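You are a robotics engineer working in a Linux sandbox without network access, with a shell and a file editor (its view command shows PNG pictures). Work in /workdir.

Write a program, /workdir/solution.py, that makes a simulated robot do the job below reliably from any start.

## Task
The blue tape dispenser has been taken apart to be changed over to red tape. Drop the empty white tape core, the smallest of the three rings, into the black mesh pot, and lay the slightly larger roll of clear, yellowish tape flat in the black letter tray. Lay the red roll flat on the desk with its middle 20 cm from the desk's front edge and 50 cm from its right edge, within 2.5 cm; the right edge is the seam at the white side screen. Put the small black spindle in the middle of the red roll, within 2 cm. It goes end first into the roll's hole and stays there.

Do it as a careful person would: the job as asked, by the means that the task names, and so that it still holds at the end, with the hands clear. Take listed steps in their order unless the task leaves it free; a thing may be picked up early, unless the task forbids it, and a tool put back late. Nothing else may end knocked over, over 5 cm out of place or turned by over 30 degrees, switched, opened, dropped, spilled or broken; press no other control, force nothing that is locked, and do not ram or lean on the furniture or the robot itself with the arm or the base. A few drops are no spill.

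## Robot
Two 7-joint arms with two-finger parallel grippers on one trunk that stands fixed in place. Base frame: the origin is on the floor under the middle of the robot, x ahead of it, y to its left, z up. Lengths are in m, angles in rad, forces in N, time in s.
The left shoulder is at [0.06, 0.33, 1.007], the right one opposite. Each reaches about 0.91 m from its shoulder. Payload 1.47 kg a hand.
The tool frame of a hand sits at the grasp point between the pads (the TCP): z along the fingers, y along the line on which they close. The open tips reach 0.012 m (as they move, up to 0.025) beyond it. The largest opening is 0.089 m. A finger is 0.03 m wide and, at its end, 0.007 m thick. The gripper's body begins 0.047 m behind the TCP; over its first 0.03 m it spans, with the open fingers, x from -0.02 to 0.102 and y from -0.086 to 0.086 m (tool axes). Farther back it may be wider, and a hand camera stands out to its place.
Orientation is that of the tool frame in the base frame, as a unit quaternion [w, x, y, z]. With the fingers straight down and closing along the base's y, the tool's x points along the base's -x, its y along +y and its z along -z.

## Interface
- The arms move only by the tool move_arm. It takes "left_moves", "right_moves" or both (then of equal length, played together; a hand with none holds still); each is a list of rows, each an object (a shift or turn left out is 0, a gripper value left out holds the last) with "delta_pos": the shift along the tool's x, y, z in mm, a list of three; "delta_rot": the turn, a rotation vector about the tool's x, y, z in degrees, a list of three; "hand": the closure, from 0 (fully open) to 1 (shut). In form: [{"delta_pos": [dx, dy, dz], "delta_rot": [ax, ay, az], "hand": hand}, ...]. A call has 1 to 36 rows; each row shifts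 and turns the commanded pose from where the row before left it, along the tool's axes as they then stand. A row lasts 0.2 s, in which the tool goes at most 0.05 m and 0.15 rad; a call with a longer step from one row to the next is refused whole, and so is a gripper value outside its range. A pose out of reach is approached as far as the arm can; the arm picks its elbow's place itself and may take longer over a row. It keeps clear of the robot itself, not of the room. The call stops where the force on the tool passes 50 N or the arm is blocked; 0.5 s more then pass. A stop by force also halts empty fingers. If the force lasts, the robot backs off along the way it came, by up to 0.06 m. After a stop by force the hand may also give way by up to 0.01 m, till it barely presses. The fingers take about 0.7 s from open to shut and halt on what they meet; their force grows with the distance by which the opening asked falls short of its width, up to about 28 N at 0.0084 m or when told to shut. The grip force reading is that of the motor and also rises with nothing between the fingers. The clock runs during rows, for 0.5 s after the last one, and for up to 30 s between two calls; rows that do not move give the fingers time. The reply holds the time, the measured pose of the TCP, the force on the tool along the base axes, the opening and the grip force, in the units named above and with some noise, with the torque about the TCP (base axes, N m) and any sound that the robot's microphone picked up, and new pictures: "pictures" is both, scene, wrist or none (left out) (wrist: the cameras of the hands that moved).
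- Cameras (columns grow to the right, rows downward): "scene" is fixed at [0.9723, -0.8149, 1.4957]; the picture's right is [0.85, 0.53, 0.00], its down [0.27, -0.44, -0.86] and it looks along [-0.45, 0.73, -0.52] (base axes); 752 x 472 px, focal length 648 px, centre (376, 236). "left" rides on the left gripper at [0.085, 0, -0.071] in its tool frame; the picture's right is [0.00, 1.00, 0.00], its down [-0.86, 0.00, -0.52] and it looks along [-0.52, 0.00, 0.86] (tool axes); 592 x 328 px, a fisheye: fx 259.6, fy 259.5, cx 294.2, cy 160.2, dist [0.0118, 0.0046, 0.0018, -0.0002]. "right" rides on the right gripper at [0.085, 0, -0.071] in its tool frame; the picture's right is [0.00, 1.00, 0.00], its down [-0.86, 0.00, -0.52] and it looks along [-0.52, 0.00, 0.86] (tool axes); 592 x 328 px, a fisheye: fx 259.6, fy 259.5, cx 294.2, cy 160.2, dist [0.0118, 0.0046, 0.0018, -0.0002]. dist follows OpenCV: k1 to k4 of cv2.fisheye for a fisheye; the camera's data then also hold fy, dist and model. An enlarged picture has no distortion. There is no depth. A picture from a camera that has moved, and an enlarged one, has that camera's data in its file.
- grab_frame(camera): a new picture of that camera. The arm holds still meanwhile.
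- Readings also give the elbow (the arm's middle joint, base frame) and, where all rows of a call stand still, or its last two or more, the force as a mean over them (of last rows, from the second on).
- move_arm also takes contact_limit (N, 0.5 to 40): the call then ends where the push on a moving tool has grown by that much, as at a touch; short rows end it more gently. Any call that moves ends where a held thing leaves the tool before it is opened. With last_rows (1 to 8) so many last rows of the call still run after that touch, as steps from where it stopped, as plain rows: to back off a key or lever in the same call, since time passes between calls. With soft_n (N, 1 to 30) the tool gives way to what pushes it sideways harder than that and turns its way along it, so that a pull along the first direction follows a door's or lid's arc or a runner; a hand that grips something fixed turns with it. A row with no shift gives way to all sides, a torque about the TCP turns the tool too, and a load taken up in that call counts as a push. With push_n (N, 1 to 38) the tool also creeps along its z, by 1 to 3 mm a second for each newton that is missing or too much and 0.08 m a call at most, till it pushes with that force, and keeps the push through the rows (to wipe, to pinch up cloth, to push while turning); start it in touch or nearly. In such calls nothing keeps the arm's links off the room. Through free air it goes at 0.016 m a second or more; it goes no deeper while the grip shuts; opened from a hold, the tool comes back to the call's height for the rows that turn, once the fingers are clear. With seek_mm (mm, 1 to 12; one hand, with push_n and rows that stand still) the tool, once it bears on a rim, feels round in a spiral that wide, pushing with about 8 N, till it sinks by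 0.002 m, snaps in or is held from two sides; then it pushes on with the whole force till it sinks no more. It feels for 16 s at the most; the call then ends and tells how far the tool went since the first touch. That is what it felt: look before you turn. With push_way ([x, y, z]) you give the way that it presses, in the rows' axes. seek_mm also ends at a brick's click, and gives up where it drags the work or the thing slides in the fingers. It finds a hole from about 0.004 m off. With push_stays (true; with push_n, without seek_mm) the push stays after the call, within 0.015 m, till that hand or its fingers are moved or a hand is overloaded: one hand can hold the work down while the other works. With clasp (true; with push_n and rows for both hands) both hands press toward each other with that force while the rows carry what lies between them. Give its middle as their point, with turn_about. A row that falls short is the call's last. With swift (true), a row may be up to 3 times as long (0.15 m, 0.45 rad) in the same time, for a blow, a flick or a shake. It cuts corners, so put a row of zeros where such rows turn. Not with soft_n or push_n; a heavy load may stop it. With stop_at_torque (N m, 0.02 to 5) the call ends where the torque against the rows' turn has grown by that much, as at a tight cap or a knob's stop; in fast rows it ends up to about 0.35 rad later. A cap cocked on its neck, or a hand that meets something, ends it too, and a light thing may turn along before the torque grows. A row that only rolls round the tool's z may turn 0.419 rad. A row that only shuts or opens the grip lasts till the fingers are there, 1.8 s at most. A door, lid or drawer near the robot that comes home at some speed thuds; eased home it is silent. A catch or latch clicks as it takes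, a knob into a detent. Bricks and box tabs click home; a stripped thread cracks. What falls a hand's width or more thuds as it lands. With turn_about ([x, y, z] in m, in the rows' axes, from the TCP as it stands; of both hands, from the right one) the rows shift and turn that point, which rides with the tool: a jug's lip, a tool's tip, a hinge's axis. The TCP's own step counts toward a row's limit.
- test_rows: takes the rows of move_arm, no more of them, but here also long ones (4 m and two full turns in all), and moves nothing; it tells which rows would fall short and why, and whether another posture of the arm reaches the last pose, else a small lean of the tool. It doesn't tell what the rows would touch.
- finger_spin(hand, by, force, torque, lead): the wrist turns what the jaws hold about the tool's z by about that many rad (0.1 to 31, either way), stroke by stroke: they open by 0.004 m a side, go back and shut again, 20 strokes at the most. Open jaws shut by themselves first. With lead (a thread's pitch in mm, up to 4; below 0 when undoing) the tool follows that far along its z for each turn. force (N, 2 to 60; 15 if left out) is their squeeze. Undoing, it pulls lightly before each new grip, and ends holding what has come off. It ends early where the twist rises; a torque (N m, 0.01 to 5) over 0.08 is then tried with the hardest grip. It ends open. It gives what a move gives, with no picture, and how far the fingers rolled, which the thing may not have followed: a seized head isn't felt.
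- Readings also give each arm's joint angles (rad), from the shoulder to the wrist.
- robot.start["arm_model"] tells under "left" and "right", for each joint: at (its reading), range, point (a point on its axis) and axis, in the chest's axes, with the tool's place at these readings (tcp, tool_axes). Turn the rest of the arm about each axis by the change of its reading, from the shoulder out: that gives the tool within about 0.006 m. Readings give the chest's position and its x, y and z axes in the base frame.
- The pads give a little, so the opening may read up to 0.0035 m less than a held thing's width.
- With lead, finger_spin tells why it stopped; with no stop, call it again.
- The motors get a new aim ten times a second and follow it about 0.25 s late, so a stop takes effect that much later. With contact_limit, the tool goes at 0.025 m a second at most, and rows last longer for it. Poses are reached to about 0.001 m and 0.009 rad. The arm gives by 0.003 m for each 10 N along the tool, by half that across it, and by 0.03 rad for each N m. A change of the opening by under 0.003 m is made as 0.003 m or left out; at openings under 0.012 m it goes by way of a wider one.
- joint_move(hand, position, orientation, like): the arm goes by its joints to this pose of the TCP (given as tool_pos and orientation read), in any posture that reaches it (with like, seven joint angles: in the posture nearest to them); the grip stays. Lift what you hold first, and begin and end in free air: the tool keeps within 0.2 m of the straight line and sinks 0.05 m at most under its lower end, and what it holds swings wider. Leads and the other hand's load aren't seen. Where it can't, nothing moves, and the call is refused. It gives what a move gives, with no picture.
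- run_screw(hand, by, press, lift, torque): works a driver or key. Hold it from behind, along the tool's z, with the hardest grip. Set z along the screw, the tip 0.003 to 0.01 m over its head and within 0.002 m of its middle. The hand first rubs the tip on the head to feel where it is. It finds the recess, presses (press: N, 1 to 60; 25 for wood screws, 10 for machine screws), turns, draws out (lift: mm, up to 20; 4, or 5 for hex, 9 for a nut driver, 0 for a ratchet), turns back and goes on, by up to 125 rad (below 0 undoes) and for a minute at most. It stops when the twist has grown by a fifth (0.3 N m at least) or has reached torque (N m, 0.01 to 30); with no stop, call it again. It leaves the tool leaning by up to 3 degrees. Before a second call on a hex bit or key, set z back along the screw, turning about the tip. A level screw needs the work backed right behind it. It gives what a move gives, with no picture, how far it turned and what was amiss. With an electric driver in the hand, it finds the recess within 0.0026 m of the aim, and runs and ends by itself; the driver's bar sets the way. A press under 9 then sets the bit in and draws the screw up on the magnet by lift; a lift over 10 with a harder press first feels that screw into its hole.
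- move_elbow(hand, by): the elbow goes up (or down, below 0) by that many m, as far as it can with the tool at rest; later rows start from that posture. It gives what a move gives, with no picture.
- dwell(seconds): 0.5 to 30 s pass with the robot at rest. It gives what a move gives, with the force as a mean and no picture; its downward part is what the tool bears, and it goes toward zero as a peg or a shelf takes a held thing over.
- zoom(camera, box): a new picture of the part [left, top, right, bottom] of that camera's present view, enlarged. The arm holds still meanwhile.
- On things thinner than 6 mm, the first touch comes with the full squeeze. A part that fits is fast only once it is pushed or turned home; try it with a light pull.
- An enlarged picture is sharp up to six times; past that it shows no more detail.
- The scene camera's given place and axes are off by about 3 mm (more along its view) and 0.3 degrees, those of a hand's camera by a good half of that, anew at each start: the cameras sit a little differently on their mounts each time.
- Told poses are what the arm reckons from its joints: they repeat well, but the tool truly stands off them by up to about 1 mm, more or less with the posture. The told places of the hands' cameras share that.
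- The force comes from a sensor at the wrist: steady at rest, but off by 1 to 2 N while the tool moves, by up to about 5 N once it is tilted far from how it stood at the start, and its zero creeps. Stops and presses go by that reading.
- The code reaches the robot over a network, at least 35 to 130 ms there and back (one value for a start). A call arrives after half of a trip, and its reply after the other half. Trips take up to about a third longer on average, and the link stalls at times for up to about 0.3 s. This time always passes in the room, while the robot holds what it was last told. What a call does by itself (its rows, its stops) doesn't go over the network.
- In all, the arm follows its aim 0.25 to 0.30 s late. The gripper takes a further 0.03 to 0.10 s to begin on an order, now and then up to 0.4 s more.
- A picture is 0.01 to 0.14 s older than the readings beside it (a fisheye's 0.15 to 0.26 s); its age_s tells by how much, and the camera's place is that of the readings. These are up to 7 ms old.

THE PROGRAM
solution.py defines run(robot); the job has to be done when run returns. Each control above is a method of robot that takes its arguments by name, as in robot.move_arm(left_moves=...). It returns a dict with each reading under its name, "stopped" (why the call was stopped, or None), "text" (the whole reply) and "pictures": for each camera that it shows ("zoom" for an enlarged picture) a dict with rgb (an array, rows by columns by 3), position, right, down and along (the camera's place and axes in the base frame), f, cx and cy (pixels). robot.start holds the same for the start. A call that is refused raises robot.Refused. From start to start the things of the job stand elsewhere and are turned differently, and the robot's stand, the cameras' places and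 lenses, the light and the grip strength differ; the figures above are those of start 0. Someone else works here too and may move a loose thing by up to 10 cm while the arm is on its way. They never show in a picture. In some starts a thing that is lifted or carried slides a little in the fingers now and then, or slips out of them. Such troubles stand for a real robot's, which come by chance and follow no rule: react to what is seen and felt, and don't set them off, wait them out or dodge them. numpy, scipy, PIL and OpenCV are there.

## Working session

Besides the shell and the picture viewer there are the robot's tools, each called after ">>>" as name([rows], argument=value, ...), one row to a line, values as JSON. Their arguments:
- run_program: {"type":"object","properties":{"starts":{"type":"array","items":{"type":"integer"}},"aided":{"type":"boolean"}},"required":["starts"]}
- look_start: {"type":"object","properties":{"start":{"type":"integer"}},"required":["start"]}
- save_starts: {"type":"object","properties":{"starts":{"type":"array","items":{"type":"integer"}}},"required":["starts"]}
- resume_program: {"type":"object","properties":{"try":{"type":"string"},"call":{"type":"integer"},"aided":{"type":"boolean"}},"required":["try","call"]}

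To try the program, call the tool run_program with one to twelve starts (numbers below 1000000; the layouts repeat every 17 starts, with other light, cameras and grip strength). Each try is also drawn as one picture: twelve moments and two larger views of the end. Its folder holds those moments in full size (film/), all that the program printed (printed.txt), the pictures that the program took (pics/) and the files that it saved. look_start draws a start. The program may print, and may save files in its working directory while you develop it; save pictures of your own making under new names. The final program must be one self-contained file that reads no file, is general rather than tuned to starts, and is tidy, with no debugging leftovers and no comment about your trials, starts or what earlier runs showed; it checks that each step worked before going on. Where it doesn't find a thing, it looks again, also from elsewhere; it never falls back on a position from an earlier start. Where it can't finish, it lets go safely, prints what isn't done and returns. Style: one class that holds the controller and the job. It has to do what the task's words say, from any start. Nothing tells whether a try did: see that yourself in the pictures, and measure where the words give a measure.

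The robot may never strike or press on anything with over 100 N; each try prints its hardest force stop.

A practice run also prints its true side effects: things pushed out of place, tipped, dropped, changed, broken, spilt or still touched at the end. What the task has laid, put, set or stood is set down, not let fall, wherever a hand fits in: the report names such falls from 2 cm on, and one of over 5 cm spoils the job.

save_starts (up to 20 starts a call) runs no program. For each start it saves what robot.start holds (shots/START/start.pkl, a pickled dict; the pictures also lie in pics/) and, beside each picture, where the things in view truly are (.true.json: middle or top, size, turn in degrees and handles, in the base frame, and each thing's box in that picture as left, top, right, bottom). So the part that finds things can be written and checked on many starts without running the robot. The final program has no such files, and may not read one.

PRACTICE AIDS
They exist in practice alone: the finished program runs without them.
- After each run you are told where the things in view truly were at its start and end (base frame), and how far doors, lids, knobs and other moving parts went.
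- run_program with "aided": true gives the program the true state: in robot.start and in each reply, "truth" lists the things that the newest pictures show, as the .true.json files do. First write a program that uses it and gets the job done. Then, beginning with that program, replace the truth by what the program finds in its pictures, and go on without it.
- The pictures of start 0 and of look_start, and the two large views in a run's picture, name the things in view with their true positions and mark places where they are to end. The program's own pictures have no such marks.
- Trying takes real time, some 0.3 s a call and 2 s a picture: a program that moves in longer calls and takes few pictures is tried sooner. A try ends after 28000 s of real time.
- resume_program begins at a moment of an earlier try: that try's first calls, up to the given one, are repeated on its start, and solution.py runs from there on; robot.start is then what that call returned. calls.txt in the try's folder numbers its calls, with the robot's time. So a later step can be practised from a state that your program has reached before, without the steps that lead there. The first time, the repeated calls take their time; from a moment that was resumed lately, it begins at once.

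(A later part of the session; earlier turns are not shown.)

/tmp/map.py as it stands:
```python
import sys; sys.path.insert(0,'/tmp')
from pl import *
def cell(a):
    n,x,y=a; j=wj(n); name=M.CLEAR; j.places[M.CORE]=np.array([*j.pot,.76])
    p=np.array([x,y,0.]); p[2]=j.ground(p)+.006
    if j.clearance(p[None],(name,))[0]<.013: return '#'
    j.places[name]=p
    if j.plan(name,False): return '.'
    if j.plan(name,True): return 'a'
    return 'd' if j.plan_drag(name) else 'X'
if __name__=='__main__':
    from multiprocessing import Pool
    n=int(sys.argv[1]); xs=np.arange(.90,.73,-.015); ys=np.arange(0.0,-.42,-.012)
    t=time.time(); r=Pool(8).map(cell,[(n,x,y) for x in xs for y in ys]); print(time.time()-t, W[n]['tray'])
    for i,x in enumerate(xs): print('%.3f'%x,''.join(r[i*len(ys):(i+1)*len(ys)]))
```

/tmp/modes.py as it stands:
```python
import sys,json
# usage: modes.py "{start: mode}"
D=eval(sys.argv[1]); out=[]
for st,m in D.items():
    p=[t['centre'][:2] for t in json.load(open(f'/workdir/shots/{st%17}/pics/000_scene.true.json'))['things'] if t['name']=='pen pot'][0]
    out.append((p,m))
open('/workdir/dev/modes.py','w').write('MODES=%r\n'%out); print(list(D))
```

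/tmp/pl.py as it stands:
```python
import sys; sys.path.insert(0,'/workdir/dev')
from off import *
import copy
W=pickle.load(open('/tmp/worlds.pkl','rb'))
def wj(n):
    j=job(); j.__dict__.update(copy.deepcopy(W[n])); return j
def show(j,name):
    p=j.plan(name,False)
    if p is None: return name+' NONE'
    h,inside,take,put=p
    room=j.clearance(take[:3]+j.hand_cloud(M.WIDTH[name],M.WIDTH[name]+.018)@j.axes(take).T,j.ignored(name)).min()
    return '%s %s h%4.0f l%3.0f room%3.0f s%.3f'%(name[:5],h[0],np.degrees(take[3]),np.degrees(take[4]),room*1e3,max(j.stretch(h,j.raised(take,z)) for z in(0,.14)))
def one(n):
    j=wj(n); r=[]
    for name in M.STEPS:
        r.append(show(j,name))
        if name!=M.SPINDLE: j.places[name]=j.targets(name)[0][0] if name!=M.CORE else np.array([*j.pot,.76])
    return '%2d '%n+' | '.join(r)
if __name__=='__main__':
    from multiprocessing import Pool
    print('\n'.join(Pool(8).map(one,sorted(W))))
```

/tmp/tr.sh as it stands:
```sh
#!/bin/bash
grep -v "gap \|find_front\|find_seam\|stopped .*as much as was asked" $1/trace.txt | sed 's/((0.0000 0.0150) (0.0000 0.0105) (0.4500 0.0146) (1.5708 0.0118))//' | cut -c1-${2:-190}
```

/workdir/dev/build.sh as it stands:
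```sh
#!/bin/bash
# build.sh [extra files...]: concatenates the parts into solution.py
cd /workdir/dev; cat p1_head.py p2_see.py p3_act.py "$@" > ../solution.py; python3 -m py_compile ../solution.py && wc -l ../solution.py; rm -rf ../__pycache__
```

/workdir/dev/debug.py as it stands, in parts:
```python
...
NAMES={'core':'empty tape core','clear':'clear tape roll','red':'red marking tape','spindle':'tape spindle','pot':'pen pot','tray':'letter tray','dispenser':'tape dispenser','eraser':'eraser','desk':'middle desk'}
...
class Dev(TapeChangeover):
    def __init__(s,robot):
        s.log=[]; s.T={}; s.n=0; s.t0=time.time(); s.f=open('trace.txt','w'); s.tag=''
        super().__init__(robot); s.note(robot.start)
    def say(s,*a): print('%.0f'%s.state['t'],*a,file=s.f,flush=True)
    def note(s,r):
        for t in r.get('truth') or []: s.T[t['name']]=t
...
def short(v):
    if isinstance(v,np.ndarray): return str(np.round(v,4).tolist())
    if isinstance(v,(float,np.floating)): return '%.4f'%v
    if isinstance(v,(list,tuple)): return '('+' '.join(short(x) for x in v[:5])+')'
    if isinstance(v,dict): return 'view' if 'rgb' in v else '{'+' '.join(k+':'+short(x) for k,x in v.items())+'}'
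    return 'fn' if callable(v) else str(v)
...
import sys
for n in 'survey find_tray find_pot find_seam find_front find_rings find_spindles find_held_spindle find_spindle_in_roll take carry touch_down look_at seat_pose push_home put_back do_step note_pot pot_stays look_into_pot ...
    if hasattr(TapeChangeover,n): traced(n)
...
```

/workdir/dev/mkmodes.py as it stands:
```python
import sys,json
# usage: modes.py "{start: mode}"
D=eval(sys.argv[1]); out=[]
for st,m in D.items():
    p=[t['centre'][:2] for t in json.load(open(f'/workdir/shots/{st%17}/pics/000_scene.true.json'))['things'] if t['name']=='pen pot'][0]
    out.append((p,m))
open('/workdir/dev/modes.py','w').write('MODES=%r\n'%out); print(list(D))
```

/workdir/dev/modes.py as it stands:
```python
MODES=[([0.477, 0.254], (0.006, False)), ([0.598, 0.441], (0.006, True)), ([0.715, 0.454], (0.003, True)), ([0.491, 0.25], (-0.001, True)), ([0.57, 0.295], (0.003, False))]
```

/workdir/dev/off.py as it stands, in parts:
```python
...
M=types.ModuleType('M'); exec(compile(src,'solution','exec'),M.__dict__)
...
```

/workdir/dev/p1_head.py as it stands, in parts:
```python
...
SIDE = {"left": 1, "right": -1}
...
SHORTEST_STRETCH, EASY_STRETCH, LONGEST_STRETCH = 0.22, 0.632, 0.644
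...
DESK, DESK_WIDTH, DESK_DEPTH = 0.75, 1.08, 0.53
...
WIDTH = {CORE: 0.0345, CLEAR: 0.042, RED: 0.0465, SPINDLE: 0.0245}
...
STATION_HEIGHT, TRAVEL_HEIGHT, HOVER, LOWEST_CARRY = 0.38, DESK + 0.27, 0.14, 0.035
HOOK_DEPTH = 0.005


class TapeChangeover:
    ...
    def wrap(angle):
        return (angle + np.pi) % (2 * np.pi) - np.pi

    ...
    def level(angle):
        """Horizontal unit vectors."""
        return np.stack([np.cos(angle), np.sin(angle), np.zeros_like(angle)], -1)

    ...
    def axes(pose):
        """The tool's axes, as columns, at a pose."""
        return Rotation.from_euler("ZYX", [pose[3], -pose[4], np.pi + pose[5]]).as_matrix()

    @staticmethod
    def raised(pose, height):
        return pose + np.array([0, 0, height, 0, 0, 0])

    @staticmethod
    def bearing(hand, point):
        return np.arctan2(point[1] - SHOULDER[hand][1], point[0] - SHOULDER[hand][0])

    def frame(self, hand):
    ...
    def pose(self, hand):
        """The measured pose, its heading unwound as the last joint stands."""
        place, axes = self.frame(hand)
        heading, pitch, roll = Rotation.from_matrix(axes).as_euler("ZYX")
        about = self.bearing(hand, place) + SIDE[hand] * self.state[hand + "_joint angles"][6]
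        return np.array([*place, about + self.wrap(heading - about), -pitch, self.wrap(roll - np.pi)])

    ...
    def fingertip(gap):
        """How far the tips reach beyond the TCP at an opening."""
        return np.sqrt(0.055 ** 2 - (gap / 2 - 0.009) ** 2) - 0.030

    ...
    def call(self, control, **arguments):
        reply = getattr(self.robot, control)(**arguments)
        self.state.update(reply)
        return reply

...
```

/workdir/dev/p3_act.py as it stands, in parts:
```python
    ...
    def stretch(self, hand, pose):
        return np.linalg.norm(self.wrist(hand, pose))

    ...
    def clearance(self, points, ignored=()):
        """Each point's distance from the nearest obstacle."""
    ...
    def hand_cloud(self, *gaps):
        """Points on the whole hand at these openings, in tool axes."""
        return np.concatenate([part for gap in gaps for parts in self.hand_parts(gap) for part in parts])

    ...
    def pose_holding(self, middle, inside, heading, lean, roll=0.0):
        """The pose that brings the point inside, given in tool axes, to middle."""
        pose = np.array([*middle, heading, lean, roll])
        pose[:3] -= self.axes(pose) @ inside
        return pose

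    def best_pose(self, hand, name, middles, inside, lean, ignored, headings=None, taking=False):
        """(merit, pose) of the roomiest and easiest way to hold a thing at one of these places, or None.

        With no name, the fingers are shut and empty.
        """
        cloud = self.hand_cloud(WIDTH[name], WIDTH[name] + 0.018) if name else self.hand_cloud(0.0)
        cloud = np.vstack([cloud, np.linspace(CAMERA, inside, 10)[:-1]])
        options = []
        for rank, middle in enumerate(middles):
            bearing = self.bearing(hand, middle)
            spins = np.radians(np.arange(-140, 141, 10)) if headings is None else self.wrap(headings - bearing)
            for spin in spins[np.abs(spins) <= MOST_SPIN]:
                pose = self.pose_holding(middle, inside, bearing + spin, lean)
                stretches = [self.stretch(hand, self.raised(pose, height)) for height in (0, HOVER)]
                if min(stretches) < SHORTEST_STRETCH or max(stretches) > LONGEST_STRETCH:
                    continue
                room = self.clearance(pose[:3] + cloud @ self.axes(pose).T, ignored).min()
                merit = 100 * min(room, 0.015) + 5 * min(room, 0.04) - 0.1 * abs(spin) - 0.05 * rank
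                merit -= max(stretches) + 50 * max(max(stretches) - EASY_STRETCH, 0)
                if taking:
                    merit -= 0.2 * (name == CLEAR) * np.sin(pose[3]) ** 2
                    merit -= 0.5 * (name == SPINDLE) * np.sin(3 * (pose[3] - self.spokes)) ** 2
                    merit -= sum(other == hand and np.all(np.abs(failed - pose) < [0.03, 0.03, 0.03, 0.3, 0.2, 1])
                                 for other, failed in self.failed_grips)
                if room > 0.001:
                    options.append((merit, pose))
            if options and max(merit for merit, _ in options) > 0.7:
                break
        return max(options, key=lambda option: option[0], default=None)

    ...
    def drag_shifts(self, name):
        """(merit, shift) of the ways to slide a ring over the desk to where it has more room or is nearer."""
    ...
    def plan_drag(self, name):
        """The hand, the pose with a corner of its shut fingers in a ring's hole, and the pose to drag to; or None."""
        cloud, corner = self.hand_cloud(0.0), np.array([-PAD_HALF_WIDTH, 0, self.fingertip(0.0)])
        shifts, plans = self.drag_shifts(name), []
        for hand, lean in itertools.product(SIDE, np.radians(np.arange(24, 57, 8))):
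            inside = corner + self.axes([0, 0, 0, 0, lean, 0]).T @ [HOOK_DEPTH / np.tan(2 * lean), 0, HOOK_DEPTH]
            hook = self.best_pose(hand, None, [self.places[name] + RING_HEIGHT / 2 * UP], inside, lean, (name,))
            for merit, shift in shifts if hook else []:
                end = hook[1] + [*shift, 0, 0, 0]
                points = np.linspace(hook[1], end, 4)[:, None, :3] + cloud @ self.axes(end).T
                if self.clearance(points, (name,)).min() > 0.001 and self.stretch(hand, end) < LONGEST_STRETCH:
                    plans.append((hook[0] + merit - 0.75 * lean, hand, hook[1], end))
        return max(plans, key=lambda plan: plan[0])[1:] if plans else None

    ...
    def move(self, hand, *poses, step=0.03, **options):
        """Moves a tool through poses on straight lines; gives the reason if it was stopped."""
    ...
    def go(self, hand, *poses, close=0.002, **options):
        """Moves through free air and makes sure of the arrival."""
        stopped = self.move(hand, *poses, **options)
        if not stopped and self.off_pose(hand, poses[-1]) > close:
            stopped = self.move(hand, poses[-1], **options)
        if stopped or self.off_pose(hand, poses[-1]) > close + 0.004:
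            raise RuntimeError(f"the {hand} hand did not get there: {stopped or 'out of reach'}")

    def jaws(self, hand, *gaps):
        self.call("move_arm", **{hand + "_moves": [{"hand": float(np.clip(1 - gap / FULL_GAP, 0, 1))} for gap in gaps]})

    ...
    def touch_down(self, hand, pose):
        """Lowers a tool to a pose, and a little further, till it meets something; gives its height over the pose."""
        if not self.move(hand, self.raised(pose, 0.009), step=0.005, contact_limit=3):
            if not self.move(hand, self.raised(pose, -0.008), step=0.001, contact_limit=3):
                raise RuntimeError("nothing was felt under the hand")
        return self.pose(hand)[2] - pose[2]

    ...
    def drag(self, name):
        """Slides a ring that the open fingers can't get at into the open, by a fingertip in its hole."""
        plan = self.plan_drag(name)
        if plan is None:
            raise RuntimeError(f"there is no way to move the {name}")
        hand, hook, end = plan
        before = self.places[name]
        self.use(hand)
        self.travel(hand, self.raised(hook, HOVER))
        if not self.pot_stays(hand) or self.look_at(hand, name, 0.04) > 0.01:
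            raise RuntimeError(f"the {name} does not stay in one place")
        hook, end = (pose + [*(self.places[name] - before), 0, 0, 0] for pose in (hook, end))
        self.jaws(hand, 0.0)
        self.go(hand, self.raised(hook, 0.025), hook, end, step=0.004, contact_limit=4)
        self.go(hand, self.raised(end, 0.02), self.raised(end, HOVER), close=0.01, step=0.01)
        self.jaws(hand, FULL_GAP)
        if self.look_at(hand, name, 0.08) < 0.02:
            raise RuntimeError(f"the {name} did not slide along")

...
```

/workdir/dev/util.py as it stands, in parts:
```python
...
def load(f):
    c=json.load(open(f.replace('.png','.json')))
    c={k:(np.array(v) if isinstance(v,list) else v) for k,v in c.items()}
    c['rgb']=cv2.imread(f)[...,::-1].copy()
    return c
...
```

```bash
cd /workdir; python3 - <<'E'
p='/workdir/dev/debug.py'; s=open(p).read()
s=s.replace("""        super().__init__(robot); s.note(robot.start)
""","""        for h in SIDE:
            if h not in robot.start['pictures']: robot.start['pictures'][h]=robot.grab_frame(camera=h)['pictures'][h]
        super().__init__(robot); s.note(robot.start)
""").replace("pot_stays look_into_pot'","pot_stays look_into_pot plan_drag drag'")
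open(p,'w').write(s)
E
dev/build.sh debug.py
```

```text
1351 ../solution.py
```

>>> resume_program(try="runs/019_start6016", call=62)

```text
start 6016: the program ran to its end; ended at 562 s after 341 calls; force stops 0; side effects: none; picture: runs/024_start6016/film.png
truly, at the start (base frame, m): empty tape core middle [0.475, 0.007, 0.756], turned -82.0 degrees; pen pot middle [0.551, 0.272, 0.799], turned 170.0 degrees; clear tape roll middle [0.801, -0.072, 0.756], turned -90.0 degrees; letter tray middle [0.64, -0.25, 0.782], turned -90.0 degrees; red marking tape middle [0.437, 0.295, 0.756], turned 49.0 degrees; middle desk top [0.69, 0.08, 0.75], turned -90.0 degrees; tape spindle middle [0.43, 0.128, 0.765], turned 122.0 degrees; eraser middle [0.54, 0.48, 0.756], turned -90.0 degrees
truly, at the end (base frame, m): empty tape core middle [0.549, 0.273, 0.76], turned -53.0 degrees; pen pot middle [0.551, 0.272, 0.799], turned 170.0 degrees; clear tape roll middle [0.809, -0.105, 0.756], turned -165.0 degrees; letter tray middle [0.64, -0.25, 0.782], turned -90.0 degrees; red marking tape middle [0.437, 0.295, 0.756], turned 49.0 degrees; middle desk top [0.69, 0.08, 0.75], turned -90.0 degrees; tape spindle middle [0.43, 0.128, 0.765], turned 122.0 degrees; stapler arm middle [0.531, -0.651, 0.791], turned to -0.0 degrees (shut 0.0, open 9.0); eraser middle [0.54, 0.48, 0.756], turned -90.0 degrees; stapler middle [0.53, -0.65, 0.766], turned -20.0 degrees
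truly, parts that move: tape end slides from 0 (shut) to 90 (open) mm: 0 at the start, 0 to 0 on the way, 0 at the end; cable flap turns from 0 (shut) to 100 (open) degrees: 27 at the start, 27 to 27 on the way, 27 at the end; socket switch turns from -9 (shut) to 9 (open) degrees: 9 at the start, 9 to 9 on the way, 9 at the end; stapler arm turns from 0 (shut) to 9 (open) degrees: -0 at the start, -0 to -0 on the way, -0 at the end; front right aerial turns from 0 (shut) to -75 (open) degrees: -16.2 at the start, -16.2 to -16.2 on the way, -16.2 at the end; pairing button slides from 0 (shut) to 2 (open) mm: -0 at the start, -0 to -0 on the way, -0 at the end; wi-fi button slides from 0 (shut) to 2 (open) mm: -0 at the start, -0 to -0 on the way, -0 at the end; router power button slides from 0 (shut) to 2 (open) mm: -0 at the start, -0 to -0 on the way, -0 at the end
Trouble: there is no way to move the clear roll.
Trouble: there is no way to move the clear roll.
Trouble: there is no way to move the clear roll.
Trouble: there is no way to move the clear roll.
Trouble: there is no way to move the clear roll.
Trouble: there is no way to move the clear roll.
Trouble: there is no way to move the clear roll.
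Trouble: there is no way to move the clear roll.
Trouble: there is no way to move the clear roll.
Trouble: there is no way to move the clear roll.
Trouble: there is no way to move the clear roll.
Trouble: there is no way to move the clear roll.
Not done: lay the clear roll in the tray; lay the red roll in its place; put the spindle into the red roll.
```

```bash
cd /workdir; /tmp/tr.sh runs/024_start6016 220 | grep -E "find_tray|clear roll:" | head -8; cat > /tmp/h.py <<'E'
import sys; sys.path.insert(0,'/tmp')
from pl import *
j=wj(15); name=M.CLEAR; j.places[M.CORE]=np.array([*j.pot,.76]); j.places[name]=np.array([.809,-.105,.756]); print(j.tray.round(4).tolist())
print([(round(m,2),(s*1e3).round()[:2].tolist()) for m,s in j.drag_shifts(name)])
cloud=j.hand_cloud(0.0); corner=np.array([-.016,0,j.fingertip(0.)])
for hand in M.SIDE:
  for lean in np.radians([24,32,40,48,56,64]):
    inside=corner+j.axes([0,0,0,0,lean,0]).T@[.005/np.tan(2*lean),0,.005]; row=[]
    for h in np.radians(np.arange(-110,61,10)):
        p=j.pose_holding(j.places[name]+[0,0,.006],inside,h,lean)
        if max(j.stretch(hand,j.raised(p,z)) for z in(0,.14))>.644: continue
        c=j.clearance(p[:3]+cloud@j.axes(p).T,(name,)); sight=j.clearance(p[:3]+np.linspace(M.CAMERA,inside,10)[:-1]@j.axes(p).T,(name,)).min()
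        row.append('%.0f:%.0f%s/%.0f'%(np.degrees(h),c.min()*1e3,(cloud[c.argmin()]*1e3).round().astype(int).tolist(),sight*1e3))
    print(hand,round(np.degrees(lean)),' '.join(row).replace(', ',','))
E
python3 /tmp/h.py
```

```text
128 #27 p16 find_tray ([0.65, 0.05, 0.75] 0.5500) -> ([0.6405, -0.2488, 4.7122] 0.8931)
142     {core:[0.5488, 0.2737, 0.76] red roll:[0.4374, 0.2951, 0.756] clear roll:[0.8091, -0.1055, 0.756] spindle:[0.4294, 0.1285, 0.765]} [0.0, 0.0, 1.0] {left:[-0.0011, 0.0002, -0.0014] right:[0.0006, -0.0017, 0.0013]}
167 #55 p33 find_tray ([0.65, 0.05, 0.75] 0.5500) -> ([0.6412, -0.2474, 4.7146] 0.8765)
180     {red roll:[0.4376, 0.2956, 0.756] core:[0.5489, 0.2742, 0.76] clear roll:[0.8087, -0.1047, 0.756] spindle:[0.4301, 0.128, 0.765]} [0.0, 0.0, 1.0] {left:[-0.0012, 0.0004, -0.0014] right:[0.0007, -0.0017, 0.0014]}
204 #83 p50 find_tray ([0.65, 0.05, 0.75] 0.5500) -> ([0.6433, -0.2505, 4.7075] 0.9146)
218     {red roll:[0.4372, 0.2954, 0.756] clear roll:[0.8091, -0.1044, 0.756] core:[0.5494, 0.2735, 0.76] spindle:[0.4303, 0.1287, 0.765]} [0.0, 0.0, 1.0] {left:[-0.0013, 0.0003, -0.0015] right:[0.0008, -0.0018, 0.001]}
243 #111 p67 find_tray ([0.65, 0.05, 0.75] 0.5500) -> ([0.6399, -0.2507, 4.7083] 0.8679)
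258     {red roll:[0.4372, 0.2949, 0.756] core:[0.5487, 0.2735, 0.76] clear roll:[0.8091, -0.1045, 0.756] spindle:[0.4298, 0.1284, 0.765]} [0.0, 0.0, 1.0] {left:[-0.0013, 0.0003, -0.0014] right:[0.0005, -0.0015, 0.0017]}
[0.6404, -0.249, 4.7089]
[(np.float64(-0.77), [50.0, 0.0]), (np.float64(-0.57), [47.0, 17.0]), (np.float64(-0.29), [38.0, 32.0]), (np.float64(0.05), [25.0, 43.0]), (np.float64(0.42), [9.0, 49.0]), (np.float64(0.74), [-9.0, 49.0]), (np.float64(0.85), [-25.0, 43.0]), (np.float64(0.73), [-38.0, 32.0]), (np.float64(0.39), [-47.0, 17.0])]
left 24 
left 32 
left 40 
left 48 -50:-5[7,55,-26]/14 -40:-5[-7,50,-26]/14 -30:-5[-7,36,-19]/14 -20:-5[-7,29,-19]/14 -10:-5[7,22,-19]/14
left 56 -60:-4[10,7,24]/16 -50:-2[10,7,24]/16 -40:-5[0,55,-32]/16 -30:-5[-9,52,-47]/15 -20:-5[-24,45,-54]/15 -10:-5[-7,29,-53]/14 0:-4[-57,18,-120]/14
left 64 -60:-4[16,7,24]/18 -50:-2[10,7,24]/17 -40:-5[7,55,-32]/17 -30:-5[-7,50,-39]/16 -20:-5[7,29,-19]/15 -10:-5[-16,30,-47]/15 0:-4[-57,18,-120]/14
right 24 -20:-5[14,18,-14]/12 -10:-5[-7,22,-26]/13 0:-4[-14,18,-28]/14 10:-5[0,18,-21]/15 20:-5[-14,13,-21]/16 30:-5[-8,14,-16]/17 40:-5[-14,7,-21]/18 50:-5[-14,18,-14]/18
right 32 -30:-5[-7,36,-33]/10 -20:-5[-7,29,-33]/12 -10:-5[-7,22,-19]/13 0:-4[-14,18,-35]/14 10:-5[7,18,-21]/15 20:-5[-14,13,-14]/15 30:-5[-8,14,-9]/16 40:-5[0,15,-19]/16 50:-5[-16,7,-7]/17 60:-5[-7,15,-26]/17
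right 40 -40:-5[-7,50,-32]/11 -30:-5[-24,52,-47]/12 -20:-5[-7,29,-26]/12 -10:-5[0,22,-19]/13 0:-4[-57,18,-80]/14 10:-5[7,18,-14]/14 20:-5[7,36,-19]/15 30:-5[7,18,-14]/15 40:-5[-7,29,-19]/15 50:-5[-7,2,-21]/15 60:-5[-16,-7,-15]/16
right 48 -40:-5[-7,50,-26]/14 -30:-5[-7,36,-19]/14 -20:-5[-7,29,-19]/14 -10:-5[7,22,-19]/14 0:-4[-57,18,-93]/14 10:-5[-14,13,-28]/14 20:-5[-57,-18,-80]/14 30:-5[14,18,-14]/14 40:-5[-7,2,-21]/13 50:-5[8,14,-16]/13 60:-5[7,-2,-28]/13
right 56 -40:-5[0,55,-32]/16 -30:-5[-9,52,-47]/15 -20:-5[-24,45,-54]/15 -10:-5[-7,29,-53]/14 0:-4[-57,18,-120]/14 10:-5[-57,-6,-120]/13 20:-5[0,13,-14]/12 30:-5[-14,2,-21]/11 40:-5[-24,-37,-61]/10 50:-5[-7,36,-33]/9 60:-5[-7,-50,-45]/8
right 64 -40:-5[7,55,-32]/17 -30:-5[-7,50,-39]/16 -20:-5[7,29,-19]/15 -10:-5[-16,30,-47]/15 0:-4[-57,18,-120]/14 10:-5[7,15,-19]/12 20:-5[-8,14,-3]/9 30:-5[-24,-15,-47]/7 40:-5[-10,7,-7]/5 50:-5[7,-22,-39]/4 60:-5[-16,52,-76]/3
```

```bash
cd /workdir; sed -i 's/@ \[HOOK_DEPTH \/ np.tan(2 \* lean), 0, HOOK_DEPTH\]/@ [HOOK_BACK, 0, HOOK_DEPTH]/' dev/p3_act.py
python3 - <<'E'
p='/workdir/dev/p1_head.py'; s=open(p).read()
s=s.replace("HOOK_DEPTH = 0.005\n","""
# Where the fingers' lowest corner goes to drag a ring: so far behind the middle of its hole, and so deep.
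HOOK_BACK, HOOK_DEPTH = 0.007, 0.005
""")
open(p,'w').write(s)
E
sed -i 's/\[.005\/np.tan(2\*lean),0,.005\]/[.007,0,.005]/' /tmp/h.py; python3 /tmp/h.py | grep -E "^left|right (56|64)"; OMP_NUM_THREADS=1 timeout 550 python3 /tmp/map.py 15;  OMP_NUM_THREADS=1 timeout 550 python3 /tmp/map.py 7; dev/build.sh debug.py
```

```text
left 24 
left 32 
left 40 -30:-4[0,36,-26]/13
left 48 -50:-1[16,7,24]/15 -40:-4[7,50,-26]/15 -30:-4[-7,50,-39]/15 -20:-4[7,29,-19]/14 -10:-5[-16,30,-47]/14
left 56 -60:1[16,7,24]/17 -50:1[16,7,24]/17 -40:-5[7,55,-26]/16 -30:-5[-7,50,-32]/16 -20:-5[0,36,-33]/15 -10:-5[-9,30,-47]/15 0:-4[-57,18,-120]/14
left 64 -60:4[16,7,24]/19 -50:4[16,7,24]/18 -40:-1[7,55,-26]/17 -30:-5[-7,50,-26]/17 -20:-5[-9,45,-47]/16 -10:-5[7,30,-47]/15 0:-4[-57,18,-120]/14
right 56 -40:-5[7,55,-26]/16 -30:-5[-7,50,-32]/16 -20:-5[0,36,-33]/15 -10:-5[-9,30,-47]/15 0:-4[-57,18,-120]/14 10:-5[3,14,-16]/12 20:-5[-14,2,-28]/11 30:-5[3,14,3]/9 40:-5[-24,-45,-61]/8 50:-5[-9,-45,-47]/6 60:-5[-8,14,3]/6
right 64 -40:-1[7,55,-26]/17 -30:-5[-7,50,-26]/17 -20:-5[-9,45,-47]/16 -10:-5[7,30,-47]/15 0:-4[-57,18,-120]/14 10:-5[-7,13,-14]/11 20:-5[-3,7,-15]/8 30:-5[14,2,-21]/5 40:-5[-7,-36,-53]/4 50:-5[0,55,-45]/2 60:-5[0,-29,-19]/0
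43.06419110298157 [ 0.64 -0.25  4.71]
0.900 XXXdXdXXXXXdddddddddddddddddddddXXX
0.885 d.....ddXXX......................XX
0.870 ......dXXXddddddddXXXXXXXXdd.d.ddXX
0.855 .......XXXXXXXXXXdddddddddddddddddX
0.840 .......ddXXXXXXXXXXXXXXXXXXXXXXXXXX
0.825 .......ddd#######################XX
0.810 ........d########################XX
0.795 ........d########################XX
0.780 ........d###ddddd........ddddd###XX
0.765 .........###dd..............dd###XX
0.750 .........###dd...............d###XX
0.735 .........###d................d###XX
44.0204873085022 [ 0.64 -0.3   4.72]
0.900 XXXdd......dXXXdddddddddddddddddddd
0.885 Xdd..........dX....................
0.870 dd.................ddXXdd.....dXXdd
0.855 dd..........XXXXXdddddddddddddddddd
0.840 dd.........ddXXXXXXXXXXXXXXXXXXXXXX
0.825 dd.........ddX#####################
0.810 d..........dd######################
0.795 ddd........dd######################
0.780 ddd.........d###ddddd.........dddd#
0.765 ..#.........d###dd..............dd#
0.750 .####.......d###dd...............d#
0.735 #####........###d................d#
1353 ../solution.py
```

>>> resume_program(try="runs/019_start6016", call=62)

```text
start 6016: the program ran to its end; ended at 500 s after 228 calls; force stops 0; side effects: none; picture: runs/025_start6016/film.png
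truly, at the start (base frame, m): empty tape core middle [0.475, 0.007, 0.756], turned -82.0 degrees; pen pot middle [0.551, 0.272, 0.799], turned 170.0 degrees; clear tape roll middle [0.801, -0.072, 0.756], turned -90.0 degrees; letter tray middle [0.64, -0.25, 0.782], turned -90.0 degrees; red marking tape middle [0.437, 0.295, 0.756], turned 49.0 degrees; middle desk top [0.69, 0.08, 0.75], turned -90.0 degrees; tape spindle middle [0.43, 0.128, 0.765], turned 122.0 degrees; eraser middle [0.54, 0.48, 0.756], turned -90.0 degrees
truly, at the end (base frame, m): empty tape core middle [0.549, 0.273, 0.76], turned -53.0 degrees; pen pot middle [0.551, 0.272, 0.799], turned 170.0 degrees; clear tape roll middle [0.64, -0.25, 0.76], turned -114.0 degrees; letter tray middle [0.64, -0.25, 0.782], turned -90.0 degrees; red marking tape middle [0.603, 0.043, 0.756], turned -14.0 degrees; middle desk top [0.69, 0.08, 0.75], turned -90.0 degrees; tape spindle middle [0.603, 0.042, 0.765], turned 143.0 degrees; stapler arm middle [0.531, -0.651, 0.791], turned to -0.0 degrees (shut 0.0, open 9.0); eraser middle [0.54, 0.48, 0.756], turned -90.0 degrees; stapler middle [0.53, -0.65, 0.766], turned -20.0 degrees
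truly, parts that move: tape end slides from 0 (shut) to 90 (open) mm: 0 at the start, 0 to 0 on the way, 0 at the end; cable flap turns from 0 (shut) to 100 (open) degrees: 27 at the start, 27 to 27 on the way, 27 at the end; socket switch turns from -9 (shut) to 9 (open) degrees: 9 at the start, 9 to 9 on the way, 9 at the end; stapler arm turns from 0 (shut) to 9 (open) degrees: -0 at the start, -0 to -0 on the way, -0 at the end; front right aerial turns from 0 (shut) to -75 (open) degrees: -16.2 at the start, -16.2 to -16.2 on the way, -16.2 at the end; pairing button slides from 0 (shut) to 2 (open) mm: -0 at the start, -0 to -0 on the way, -0 at the end; wi-fi button slides from 0 (shut) to 2 (open) mm: -0 at the start, -0 to -0 on the way, -0 at the end; router power button slides from 0 (shut) to 2 (open) mm: -0 at the start, -0 to -0 on the way, -0 at the end
Trouble: there is no way to move the clear roll.
Trouble: there is no way to move the clear roll.
Trouble: the left hand did not get there: stopped in row 36 (left hand): the force on the tool changed by as much as was asked; the commanded pose now lies on the row's line, as far along as the tool got.
All four steps are done.
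```

```bash
cd /workdir; grep -v "find_front\|find_seam\|find_pot\|find_spindle" runs/025_start6016/trace.txt | cut -c1-230 | head -60
```

```text
129 #27 p16 find_tray ([0.652, 0.05, 0.75] 0.5500) -> ([0.641, -0.2485, 4.7141] 0.8855)
144 #30 p17 survey ((0.0000 0.0000)) -> None
144     {core:[0.5486, 0.2735, 0.76] red roll:[0.4371, 0.295, 0.756] clear roll:[0.8088, -0.1056, 0.756] spindle:[0.4297, 0.128, 0.765]} [0.0, 0.0, 1.0] {left:[-0.0011, 0.0001, -0.0014] right:[0.0005, -0.0015, 0.0015]}
144 #30 p17 plan_drag (clear roll) -> None
144 drag RAISED there is no way to move the clear roll
144 do_step RAISED there is no way to move the clear roll
144 #30 p17 put_back () -> None
171 #55 p33 find_tray ([0.652, 0.05, 0.75] 0.5500) -> ([0.6411, -0.2483, 4.7114] 0.8804)
185 #58 p34 survey ((0.0400 -0.0700)) -> None
185     {red roll:[0.4374, 0.2952, 0.756] core:[0.5487, 0.2738, 0.76] clear roll:[0.8086, -0.1052, 0.756] spindle:[0.43, 0.1282, 0.765]} [0.0, 0.0, 1.0] {left:[-0.0014, 0.0004, -0.0014] right:[0.0006, -0.0014, 0.0012]}
185 #58 p34 plan_drag (clear roll) -> None
185 drag RAISED there is no way to move the clear roll
185 do_step RAISED there is no way to move the clear roll
185 #58 p34 put_back () -> None
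211 #83 p50 find_tray ([0.652, 0.05, 0.75] 0.5500) -> ([0.6432, -0.2507, 4.7014] 0.9093)
227 #86 p51 survey ((-0.0500 0.1000)) -> None
227     {red roll:[0.4376, 0.2954, 0.756] clear roll:[0.8092, -0.104, 0.756] core:[0.5494, 0.2733, 0.76] spindle:[0.43, 0.1281, 0.765]} [0.0, 0.0, 1.0] {left:[-0.0011, 0.0004, -0.0015] right:[0.0006, -0.0018, 0.0011]}
227 #86 p51 plan_drag (clear roll) -> (left [0.7976, -0.0901, 0.7838, -0.8741, 0.9774, 0.0] [0.7726, -0.0468, 0.7838, -0.8741, 0.9774, 0.0])
235 #88 p51 pot_stays (left) -> True
235 #89 p52 find_rings ([0.8092, -0.104, 0.756] 0.0400) -> ((0.9710 clear roll [0.8065, -0.1036, 0.756]))
235 #89 p52 look_at (left clear roll 0.0400) -> 0.0027
245   stopped 91 stopped in row 36 (left hand): the force on the tool changed by as much as was asked; the commanded pose now lies on the row's line, as far along as t
245 drag RAISED the left hand did not get there: stopped in row 36 (left hand): the force on the tool changed by as much as was asked; the commanded pose now lies on the row's line, as far along as the tool got
245 do_step RAISED the left hand did not get there: stopped in row 36 (left hand): the force on the tool changed by as much as was asked; the commanded pose now lies on the row's line, as far along as the tool got
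245 #91 p52 put_back () -> None
273 #118 p68 find_tray ([0.652, 0.05, 0.75] 0.5500) -> ([0.6404, -0.2502, 4.7156] 0.8156)
288 #121 p69 survey ((0.0800 0.0600)) -> None
288     {red roll:[0.4374, 0.2953, 0.756] core:[0.5488, 0.2737, 0.76] clear roll:[0.8084, -0.104, 0.756] spindle:[0.4303, 0.1286, 0.765]} [0.0, 0.0, 1.0] {left:[-0.0016, 0.0, -0.0009] right:[0.0006, -0.0018, 0.0012]}
288 #121 p69 plan_drag (clear roll) -> (left [0.7967, -0.09, 0.7838, -0.8746, 0.9774, 0.0] [0.7717, -0.0467, 0.7838, -0.8746, 0.9774, 0.0])
295 #123 p69 pot_stays (left) -> True
295 #124 p70 find_rings ([0.8084, -0.104, 0.756] 0.0400) -> ((0.9734 clear roll [0.8066, -0.1035, 0.756]))
295 #124 p70 look_at (left clear roll 0.0400) -> 0.0018
314 #130 p71 find_rings ([0.8066, -0.1035, 0.756] 0.0800) -> ((0.9908 clear roll [0.7819, -0.06, 0.756]))
314 #130 p71 look_at (left clear roll 0.0800) -> 0.0501
314 #130 p71 drag (clear roll) -> None
326 #134 p71 pot_stays (right) -> True
326 #135 p72 find_rings ([0.7819, -0.06, 0.756] 0.1300) -> ((0.9531 clear roll [0.7823, -0.0619, 0.756]))
326 #135 p72 look_at (right clear roll 0.1300) -> 0.0019
333 #137 p72 pot_stays (right) -> True
333 #138 p73 find_rings ([0.7823, -0.0619, 0.756] 0.0200) -> ((0.9877 clear roll [0.7821, -0.0618, 0.756]))
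333 #138 p73 look_at (right clear roll 0.0200) -> 0.0002
341 #141 p73 take (clear roll False) -> (right [-0.0106, 0.0, 0.0223] [0.6342, -0.2511, 0.7839, 0.1366, 0.6981, 0.0])
341     gap 0.0423 [0.7776, -0.0574, 0.7798, -0.6928, 0.6985, 0.0005] [-0.6, -0.5, 0.5] [0.661, 1.229, -0.332, 0.862, -0.454, 0.897, 1.529]
349 #143 p73 carry (right clear roll [-0.0106, 0.0, 0.0223] [0.6342, -0.2511, 0.8189, 0.1366, 0.6981, 0.0]) -> None
349     gap 0.0421 [0.6344, -0.2515, 0.8194, 0.143, 0.6932, -0.007] [-0.9, -0.6, 0.2] [0.476, 0.482, -0.504, 2.283, -0.728, -0.372, 0.747]
354   stopped 145 stopped in row 13 (right hand): the force on the tool changed by as much as was asked; the commanded pose now lies on the row's line, as far along as 
354 #145 p73 touch_down (right [0.6342, -0.2511, 0.7839, 0.1366, 0.6981, 0.0]) -> -0.0001
354     gap 0.0421 [0.6344, -0.2512, 0.7838, 0.1374, 0.7001, 0.0031] [-1.2, -0.7, 0.8] [0.548, 0.623, -0.581, 2.264, -0.672, -0.494, 0.768]
359 #149 p74 find_rings ([0.6404, -0.2502, 0.76] 0.0400) -> ((0.9964 clear roll [0.6404, -0.2504, 0.76]))
359 #149 p74 look_at (right clear roll 0.0400) -> 0.0001
359 #149 p74 do_step (clear roll) -> None
372 #155 p75 note_pot (left) -> True
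372 #155 p75 pot_stays (left) -> True
372 #156 p76 find_rings ([0.4374, 0.2953, 0.756] 0.1300) -> ((0.9959 red roll [0.4381, 0.2955, 0.756]) (0.6870 core [0.5492, 0.2739, 0.76]))
372 #156 p76 look_at (left red roll 0.1300) -> 0.0007
378 #159 p77 note_pot (left) -> True
378 #159 p77 pot_stays (left) -> True
378 #160 p78 find_rings ([0.4381, 0.2955, 0.756] 0.0200) -> ((0.9596 red roll [0.4383, 0.2957, 0.756]))
378 #160 p78 look_at (left red roll 0.0200) -> 0.0003
386 #163 p78 take (red roll False) -> (left [0.0, 0.0, 0.0186] [0.602, 0.041, 0.7746, -0.4899, 0.0, 0.0])
```

```bash
cd /workdir; python3 - <<'E'
p='/workdir/dev/p3_act.py'; s=open(p).read()
def rep(old,new):
    global s
    assert s.count(old)==1,(s.count(old),old); s=s.replace(old,new)
rep('''        With no name, the fingers are shut and empty.
        """
        cloud = self.hand_cloud(WIDTH[name], WIDTH[name] + 0.018) if name else self.hand_cloud(0.0)
''','''        With no name the fingers are shut and empty, and may use up some of the obstacles' margin.
        """
        cloud = self.hand_cloud(WIDTH[name], WIDTH[name] + 0.018) if name else self.hand_cloud(0.0)
''')
rep("""                if room > 0.001:
""","""                if room > (0.001 if name else -SPARE_MARGIN):
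""")
rep('''        """The hand, the pose with a corner of its shut fingers in a ring's hole, and the pose to drag to; or None."""''',
'''        """The hand, the pose with a corner of its shut fingers in a ring's hole, and the shift; or None."""''')
rep('''                end = hook[1] + [*shift, 0, 0, 0]
                points = np.linspace(hook[1], end, 4)[:, None, :3] + cloud @ self.axes(end).T
                if self.clearance(points, (name,)).min() > 0.001 and self.stretch(hand, end) < LONGEST_STRETCH:
                    plans.append((hook[0] + merit - 0.75 * lean, hand, hook[1], end))
''','''                end = self.shifted(hook[1], shift)
                points = np.linspace(hook[1], end, 4)[:, None, :3] + cloud @ self.axes(end).T
                if self.clearance(points, (name,)).min() > -SPARE_MARGIN and self.stretch(hand, end) < LONGEST_STRETCH:
                    plans.append((hook[0] + merit - 0.75 * lean, hand, hook[1], shift))
''')
rep('''        hand, hook, end = plan
''','''        hand, hook, shift = plan
''')
rep('''        hook, end = (pose + [*(self.places[name] - before), 0, 0, 0] for pose in (hook, end))
        self.jaws(hand, 0.0)
        self.go(hand, self.raised(hook, 0.025), hook, end, step=0.004, contact_limit=4)
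        self.go(hand, self.raised(end, 0.02), self.raised(end, HOVER), close=0.01, step=0.01)
''','''        hook = self.shifted(hook, self.places[name] - before)
        self.jaws(hand, 0.0)
        self.go(hand, self.raised(hook, 0.025), close=0.001, step=0.005, contact_limit=4)
        height = self.touch_down(hand, hook)
        if height > HOOK_DEPTH + 0.003:
            raise RuntimeError(f"the fingertip does not get into the {name}")
        hook = self.raised(hook, height + 0.001)
        end = self.shifted(hook, shift)
        self.go(hand, hook, end, close=0.005, step=0.004, contact_limit=6)
        self.move(hand, self.raised(end, 0.02), self.raised(end, HOVER), step=0.01)
''')
open(p,'w').write(s)
p='/workdir/dev/p1_head.py'; s=open(p).read()
rep('''HOOK_BACK, HOOK_DEPTH = 0.007, 0.005
''','''HOOK_BACK, HOOK_DEPTH = 0.007, 0.005
SPARE_MARGIN = 0.002
''')
rep('''    def raised(pose, height):
        return pose + np.array([0, 0, height, 0, 0, 0])
''','''    def raised(pose, height):
        return pose + np.array([0, 0, height, 0, 0, 0])

    @staticmethod
    def shifted(pose, shift):
        return pose + np.array([*shift, 0, 0, 0])
''')
open(p,'w').write(s)
E
OMP_NUM_THREADS=1 timeout 550 python3 /tmp/map.py 15
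cat > dev/fault2.py <<'E'

# ======== set a ring down at an awkward place, then carry on (development only) ========
class Fault(Dev):
    fired=False; mode=None
    def carry(s,hand,name,inside,end,into=()):
        m=s.mode
        if not s.fired and m[0]==name.split()[0]:
            s.fired=True; t=s.T['letter tray']; yaw=np.radians(t['yaw']); pot=np.array(s.T['pen pot']['centre'])
            spot=np.array([*m[2],0.]) if m[1]=='abs' else pot*[1,1,0]+[*m[2],0] if m[1]=='pot' else np.array(t['centre'])*[1,1,0]+m[2][0]*s.level(yaw)+m[2][1]*s.level(yaw+np.pi/2)
            p=s.pose(hand); best=None
            for lean in np.radians([0,16,32,48]):
              for h in np.radians(np.arange(-180,180,10)):
                for z in np.arange(.012,.13,.004):
                    q=s.pose_holding(spot+[0,0,DESK+z],inside,h,p[4])
                    if abs(s.wrap(h-s.bearing(hand,q)))<2.3 and .24<s.stretch(hand,q)<.64 and s.clearance(q[:3]+s.hand_cloud(WIDTH[name],WIDTH[name]+.006)@s.axes(q).T,(name,)).min()>-.002:
                        if best is None or z<best[0]: best=(z,q)
                        break
              break
            s.say('FAULT',short(spot),best and best[0])
            if best:
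                q=best[1]; super().carry(hand,name,inside,s.raised(q,.08)); s.move(hand,q,step=.005,contact_limit=3)
                s.jaws(hand,WIDTH[name]+.006); s.move(hand,s.raised(s.pose(hand),.1),step=.01); s.call('grab_frame',camera=hand)
                print('dropped from',round(best[0],3),'to',s.T[NAMES[m[0]]]['centre'],'aim',spot.round(3)); s.jaws(hand,0.0)
        return super().carry(hand,name,inside,end,into)
def run(robot):
    j=Fault(robot); core=np.array([t['centre'][:2] for t in robot.start['truth'] if t['name']=='pen pot'][0])
    j.mode=min(MODES,key=lambda m:np.linalg.norm(core-m[0]))[1]; print('mode',j.mode)
    try: j.run()
    except Abort: print('ABORTED by guard')
E
python3 - <<'E'
import pickle,numpy as np
W=pickle.load(open('/tmp/worlds.pkl','rb'))
for n in sorted(W): print(n,W[n]['tray'][:2].round(2),round(np.degrees(W[n]['tray'][2])),W[n]['pot'].round(2),{k[:4]:v[:2].round(2).tolist() for k,v in W[n]['places'].items()})
E
dev/build.sh debug.py
```

```text
47.40669775009155 [ 0.64 -0.25  4.71]
0.900 XXXdddddXXdddddddddddddddddddddddXX
0.885 d.....dddXX......................dd
0.870 ......ddXXdddddddddddddddddd.d.dddd
0.855 .......dddddddddddddddddddddddddddX
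0.840 .......ddXXXXXXXXXXXXXXXXXXXXXXXXdX
0.825 .......ddd#######################XX
0.810 ........d########################XX
0.795 ........d########################XX
0.780 ........d###ddddd........ddddd###XX
0.765 .........###dd..............dd###XX
0.750 .........###dd...............d###XX
0.735 .........###d................d###XX
0 [ 0.6  -0.26] 178 [0.56 0.28] {'core': [0.67, -0.04], 'clea': [0.8, -0.07], 'red ': [0.43, 0.13], 'spin': [0.51, 0.03]}
1 [ 0.54 -0.34] 20 [0.48 0.26] {'core': [0.64, -0.01], 'clea': [0.8, -0.12], 'red ': [0.73, 0.14], 'spin': [0.52, 0.18]}
2 [ 0.46 -0.24] 4 [0.6  0.44] {'core': [0.7, -0.01], 'clea': [0.75, -0.07], 'red ': [0.56, 0.21], 'spin': [0.62, 0.1]}
3 [ 0.54 -0.16] 164 [0.69 0.48] {'core': [0.73, 0.08], 'clea': [0.8, -0.02], 'red ': [0.68, 0.38], 'spin': [0.5, 0.12]}
4 [ 0.59 -0.29] 82 [0.71 0.45] {'core': [0.65, 0.1], 'clea': [0.8, -0.07], 'red ': [0.51, -0.02], 'spin': [0.47, 0.1]}
5 [ 0.55 -0.31] 155 [0.49 0.25] {'core': [0.51, 0.15], 'clea': [0.8, -0.07], 'red ': [0.48, -0.01], 'spin': [0.62, -0.06]}
6 [ 0.57 -0.31] 281 [0.75 0.51] {'core': [0.45, -0.0], 'clea': [0.8, -0.07], 'red ': [0.7, 0.02], 'spin': [0.69, 0.13]}
7 [ 0.64 -0.3 ] 270 [0.66 0.16] {'core': [0.5, -0.07], 'clea': [0.8, -0.12], 'red ': [0.54, 0.18], 'spin': [0.74, -0.02]}
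8 [ 0.57 -0.25] 183 [0.44 0.29] {'core': [0.55, 0.03], 'clea': [0.8, -0.07], 'red ': [0.55, 0.4], 'spin': [0.65, 0.25]}
9 [ 0.55 -0.33] 0 [0.6  0.24] {'core': [0.38, -0.22], 'clea': [0.75, -0.12], 'red ': [0.55, 0.13], 'spin': [0.6, 0.04]}
10 [ 0.57 -0.17] 182 [0.65 0.58] {'core': [0.45, 0.21], 'clea': [0.8, -0.02], 'red ': [0.68, 0.34], 'spin': [0.68, 0.15]}
11 [ 0.64 -0.2 ] 270 [0.56 0.34] {'core': [0.44, 0.2], 'clea': [0.8, -0.02], 'red ': [0.49, 0.06], 'spin': [0.74, 0.2]}
12 [ 0.49 -0.18] 84 [0.68 0.56] {'core': [0.43, 0.09], 'clea': [0.75, -0.02], 'red ': [0.47, 0.17], 'spin': [0.61, 0.07]}
13 [ 0.64 -0.3 ] 270 [0.61 0.16] {'core': [0.65, -0.1], 'clea': [0.8, -0.12], 'red ': [0.72, 0.28], 'spin': [0.68, -0.02]}
14 [ 0.53 -0.26] 88 [0.44 0.2 ] {'core': [0.39, -0.02], 'clea': [0.75, -0.07], 'red ': [0.71, 0.21], 'spin': [0.66, 0.11]}
15 [ 0.64 -0.25] 270 [0.55 0.27] {'core': [0.48, 0.01], 'clea': [0.8, -0.07], 'red ': [0.44, 0.3], 'spin': [0.43, 0.13]}
16 [ 0.56 -0.3 ] 264 [0.57 0.3 ] {'core': [0.46, -0.05], 'clea': [0.8, -0.07], 'red ': [0.75, 0.25], 'spin': [0.48, 0.08]}
1364 ../solution.py
```

>>> resume_program(try="runs/019_start6016", call=62)

```text
start 6016: the program ran to its end; ended at 348 s after 137 calls; force stops 0; side effects: none; picture: runs/026_start6016/film.png
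truly, at the start (base frame, m): empty tape core middle [0.475, 0.007, 0.756], turned -82.0 degrees; pen pot middle [0.551, 0.272, 0.799], turned 170.0 degrees; clear tape roll middle [0.801, -0.072, 0.756], turned -90.0 degrees; letter tray middle [0.64, -0.25, 0.782], turned -90.0 degrees; red marking tape middle [0.437, 0.295, 0.756], turned 49.0 degrees; middle desk top [0.69, 0.08, 0.75], turned -90.0 degrees; tape spindle middle [0.43, 0.128, 0.765], turned 122.0 degrees; eraser middle [0.54, 0.48, 0.756], turned -90.0 degrees
truly, at the end (base frame, m): empty tape core middle [0.549, 0.273, 0.76], turned -53.0 degrees; pen pot middle [0.551, 0.272, 0.799], turned 170.0 degrees; clear tape roll middle [0.641, -0.247, 0.76], turned -162.0 degrees; letter tray middle [0.64, -0.25, 0.782], turned -90.0 degrees; red marking tape middle [0.6, 0.04, 0.756], turned -19.0 degrees; middle desk top [0.69, 0.08, 0.75], turned -90.0 degrees; tape spindle middle [0.6, 0.04, 0.765], turned 143.0 degrees; stapler arm middle [0.531, -0.651, 0.791], turned to -0.0 degrees (shut 0.0, open 9.0); eraser middle [0.54, 0.48, 0.756], turned -90.0 degrees; stapler middle [0.53, -0.65, 0.766], turned -20.0 degrees
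truly, parts that move: tape end slides from 0 (shut) to 90 (open) mm: 0 at the start, 0 to 0 on the way, 0 at the end; cable flap turns from 0 (shut) to 100 (open) degrees: 27 at the start, 27 to 27 on the way, 27 at the end; socket switch turns from -9 (shut) to 9 (open) degrees: 9 at the start, 9 to 9 on the way, 9 at the end; stapler arm turns from 0 (shut) to 9 (open) degrees: -0 at the start, -0 to -0 on the way, -0 at the end; front right aerial turns from 0 (shut) to -75 (open) degrees: -16.2 at the start, -16.2 to -16.2 on the way, -16.2 at the end; pairing button slides from 0 (shut) to 2 (open) mm: -0 at the start, -0 to -0 on the way, -0 at the end; wi-fi button slides from 0 (shut) to 2 (open) mm: -0 at the start, -0 to -0 on the way, -0 at the end; router power button slides from 0 (shut) to 2 (open) mm: -0 at the start, -0 to -0 on the way, -0 at the end
All four steps are done.
```

```bash
cd /workdir
python3 dev/mkmodes.py "{7011:('clear','tray',(-.148,.05)),7015:('clear','tray',(-.10,.14)),7017:('clear','tray',(-.125,.10)),7019:('clear','tray',(-.133,0.)),7008:('clear','tray',(.148,-.08)),7004:('core','pot',(-.06,0)),7006:('core','pot',(.042,0)),7003:('red','pot',(0,-.066)),7012:('clear','tray',(-.118,-.10)),7014:('clear','tray',(-.10,-.145))}"; dev/build.sh debug.py fault2.py modes.py
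```

```text
[7011, 7015, 7017, 7019, 7008, 7004, 7006, 7003, 7012, 7014]
1394 ../solution.py
```

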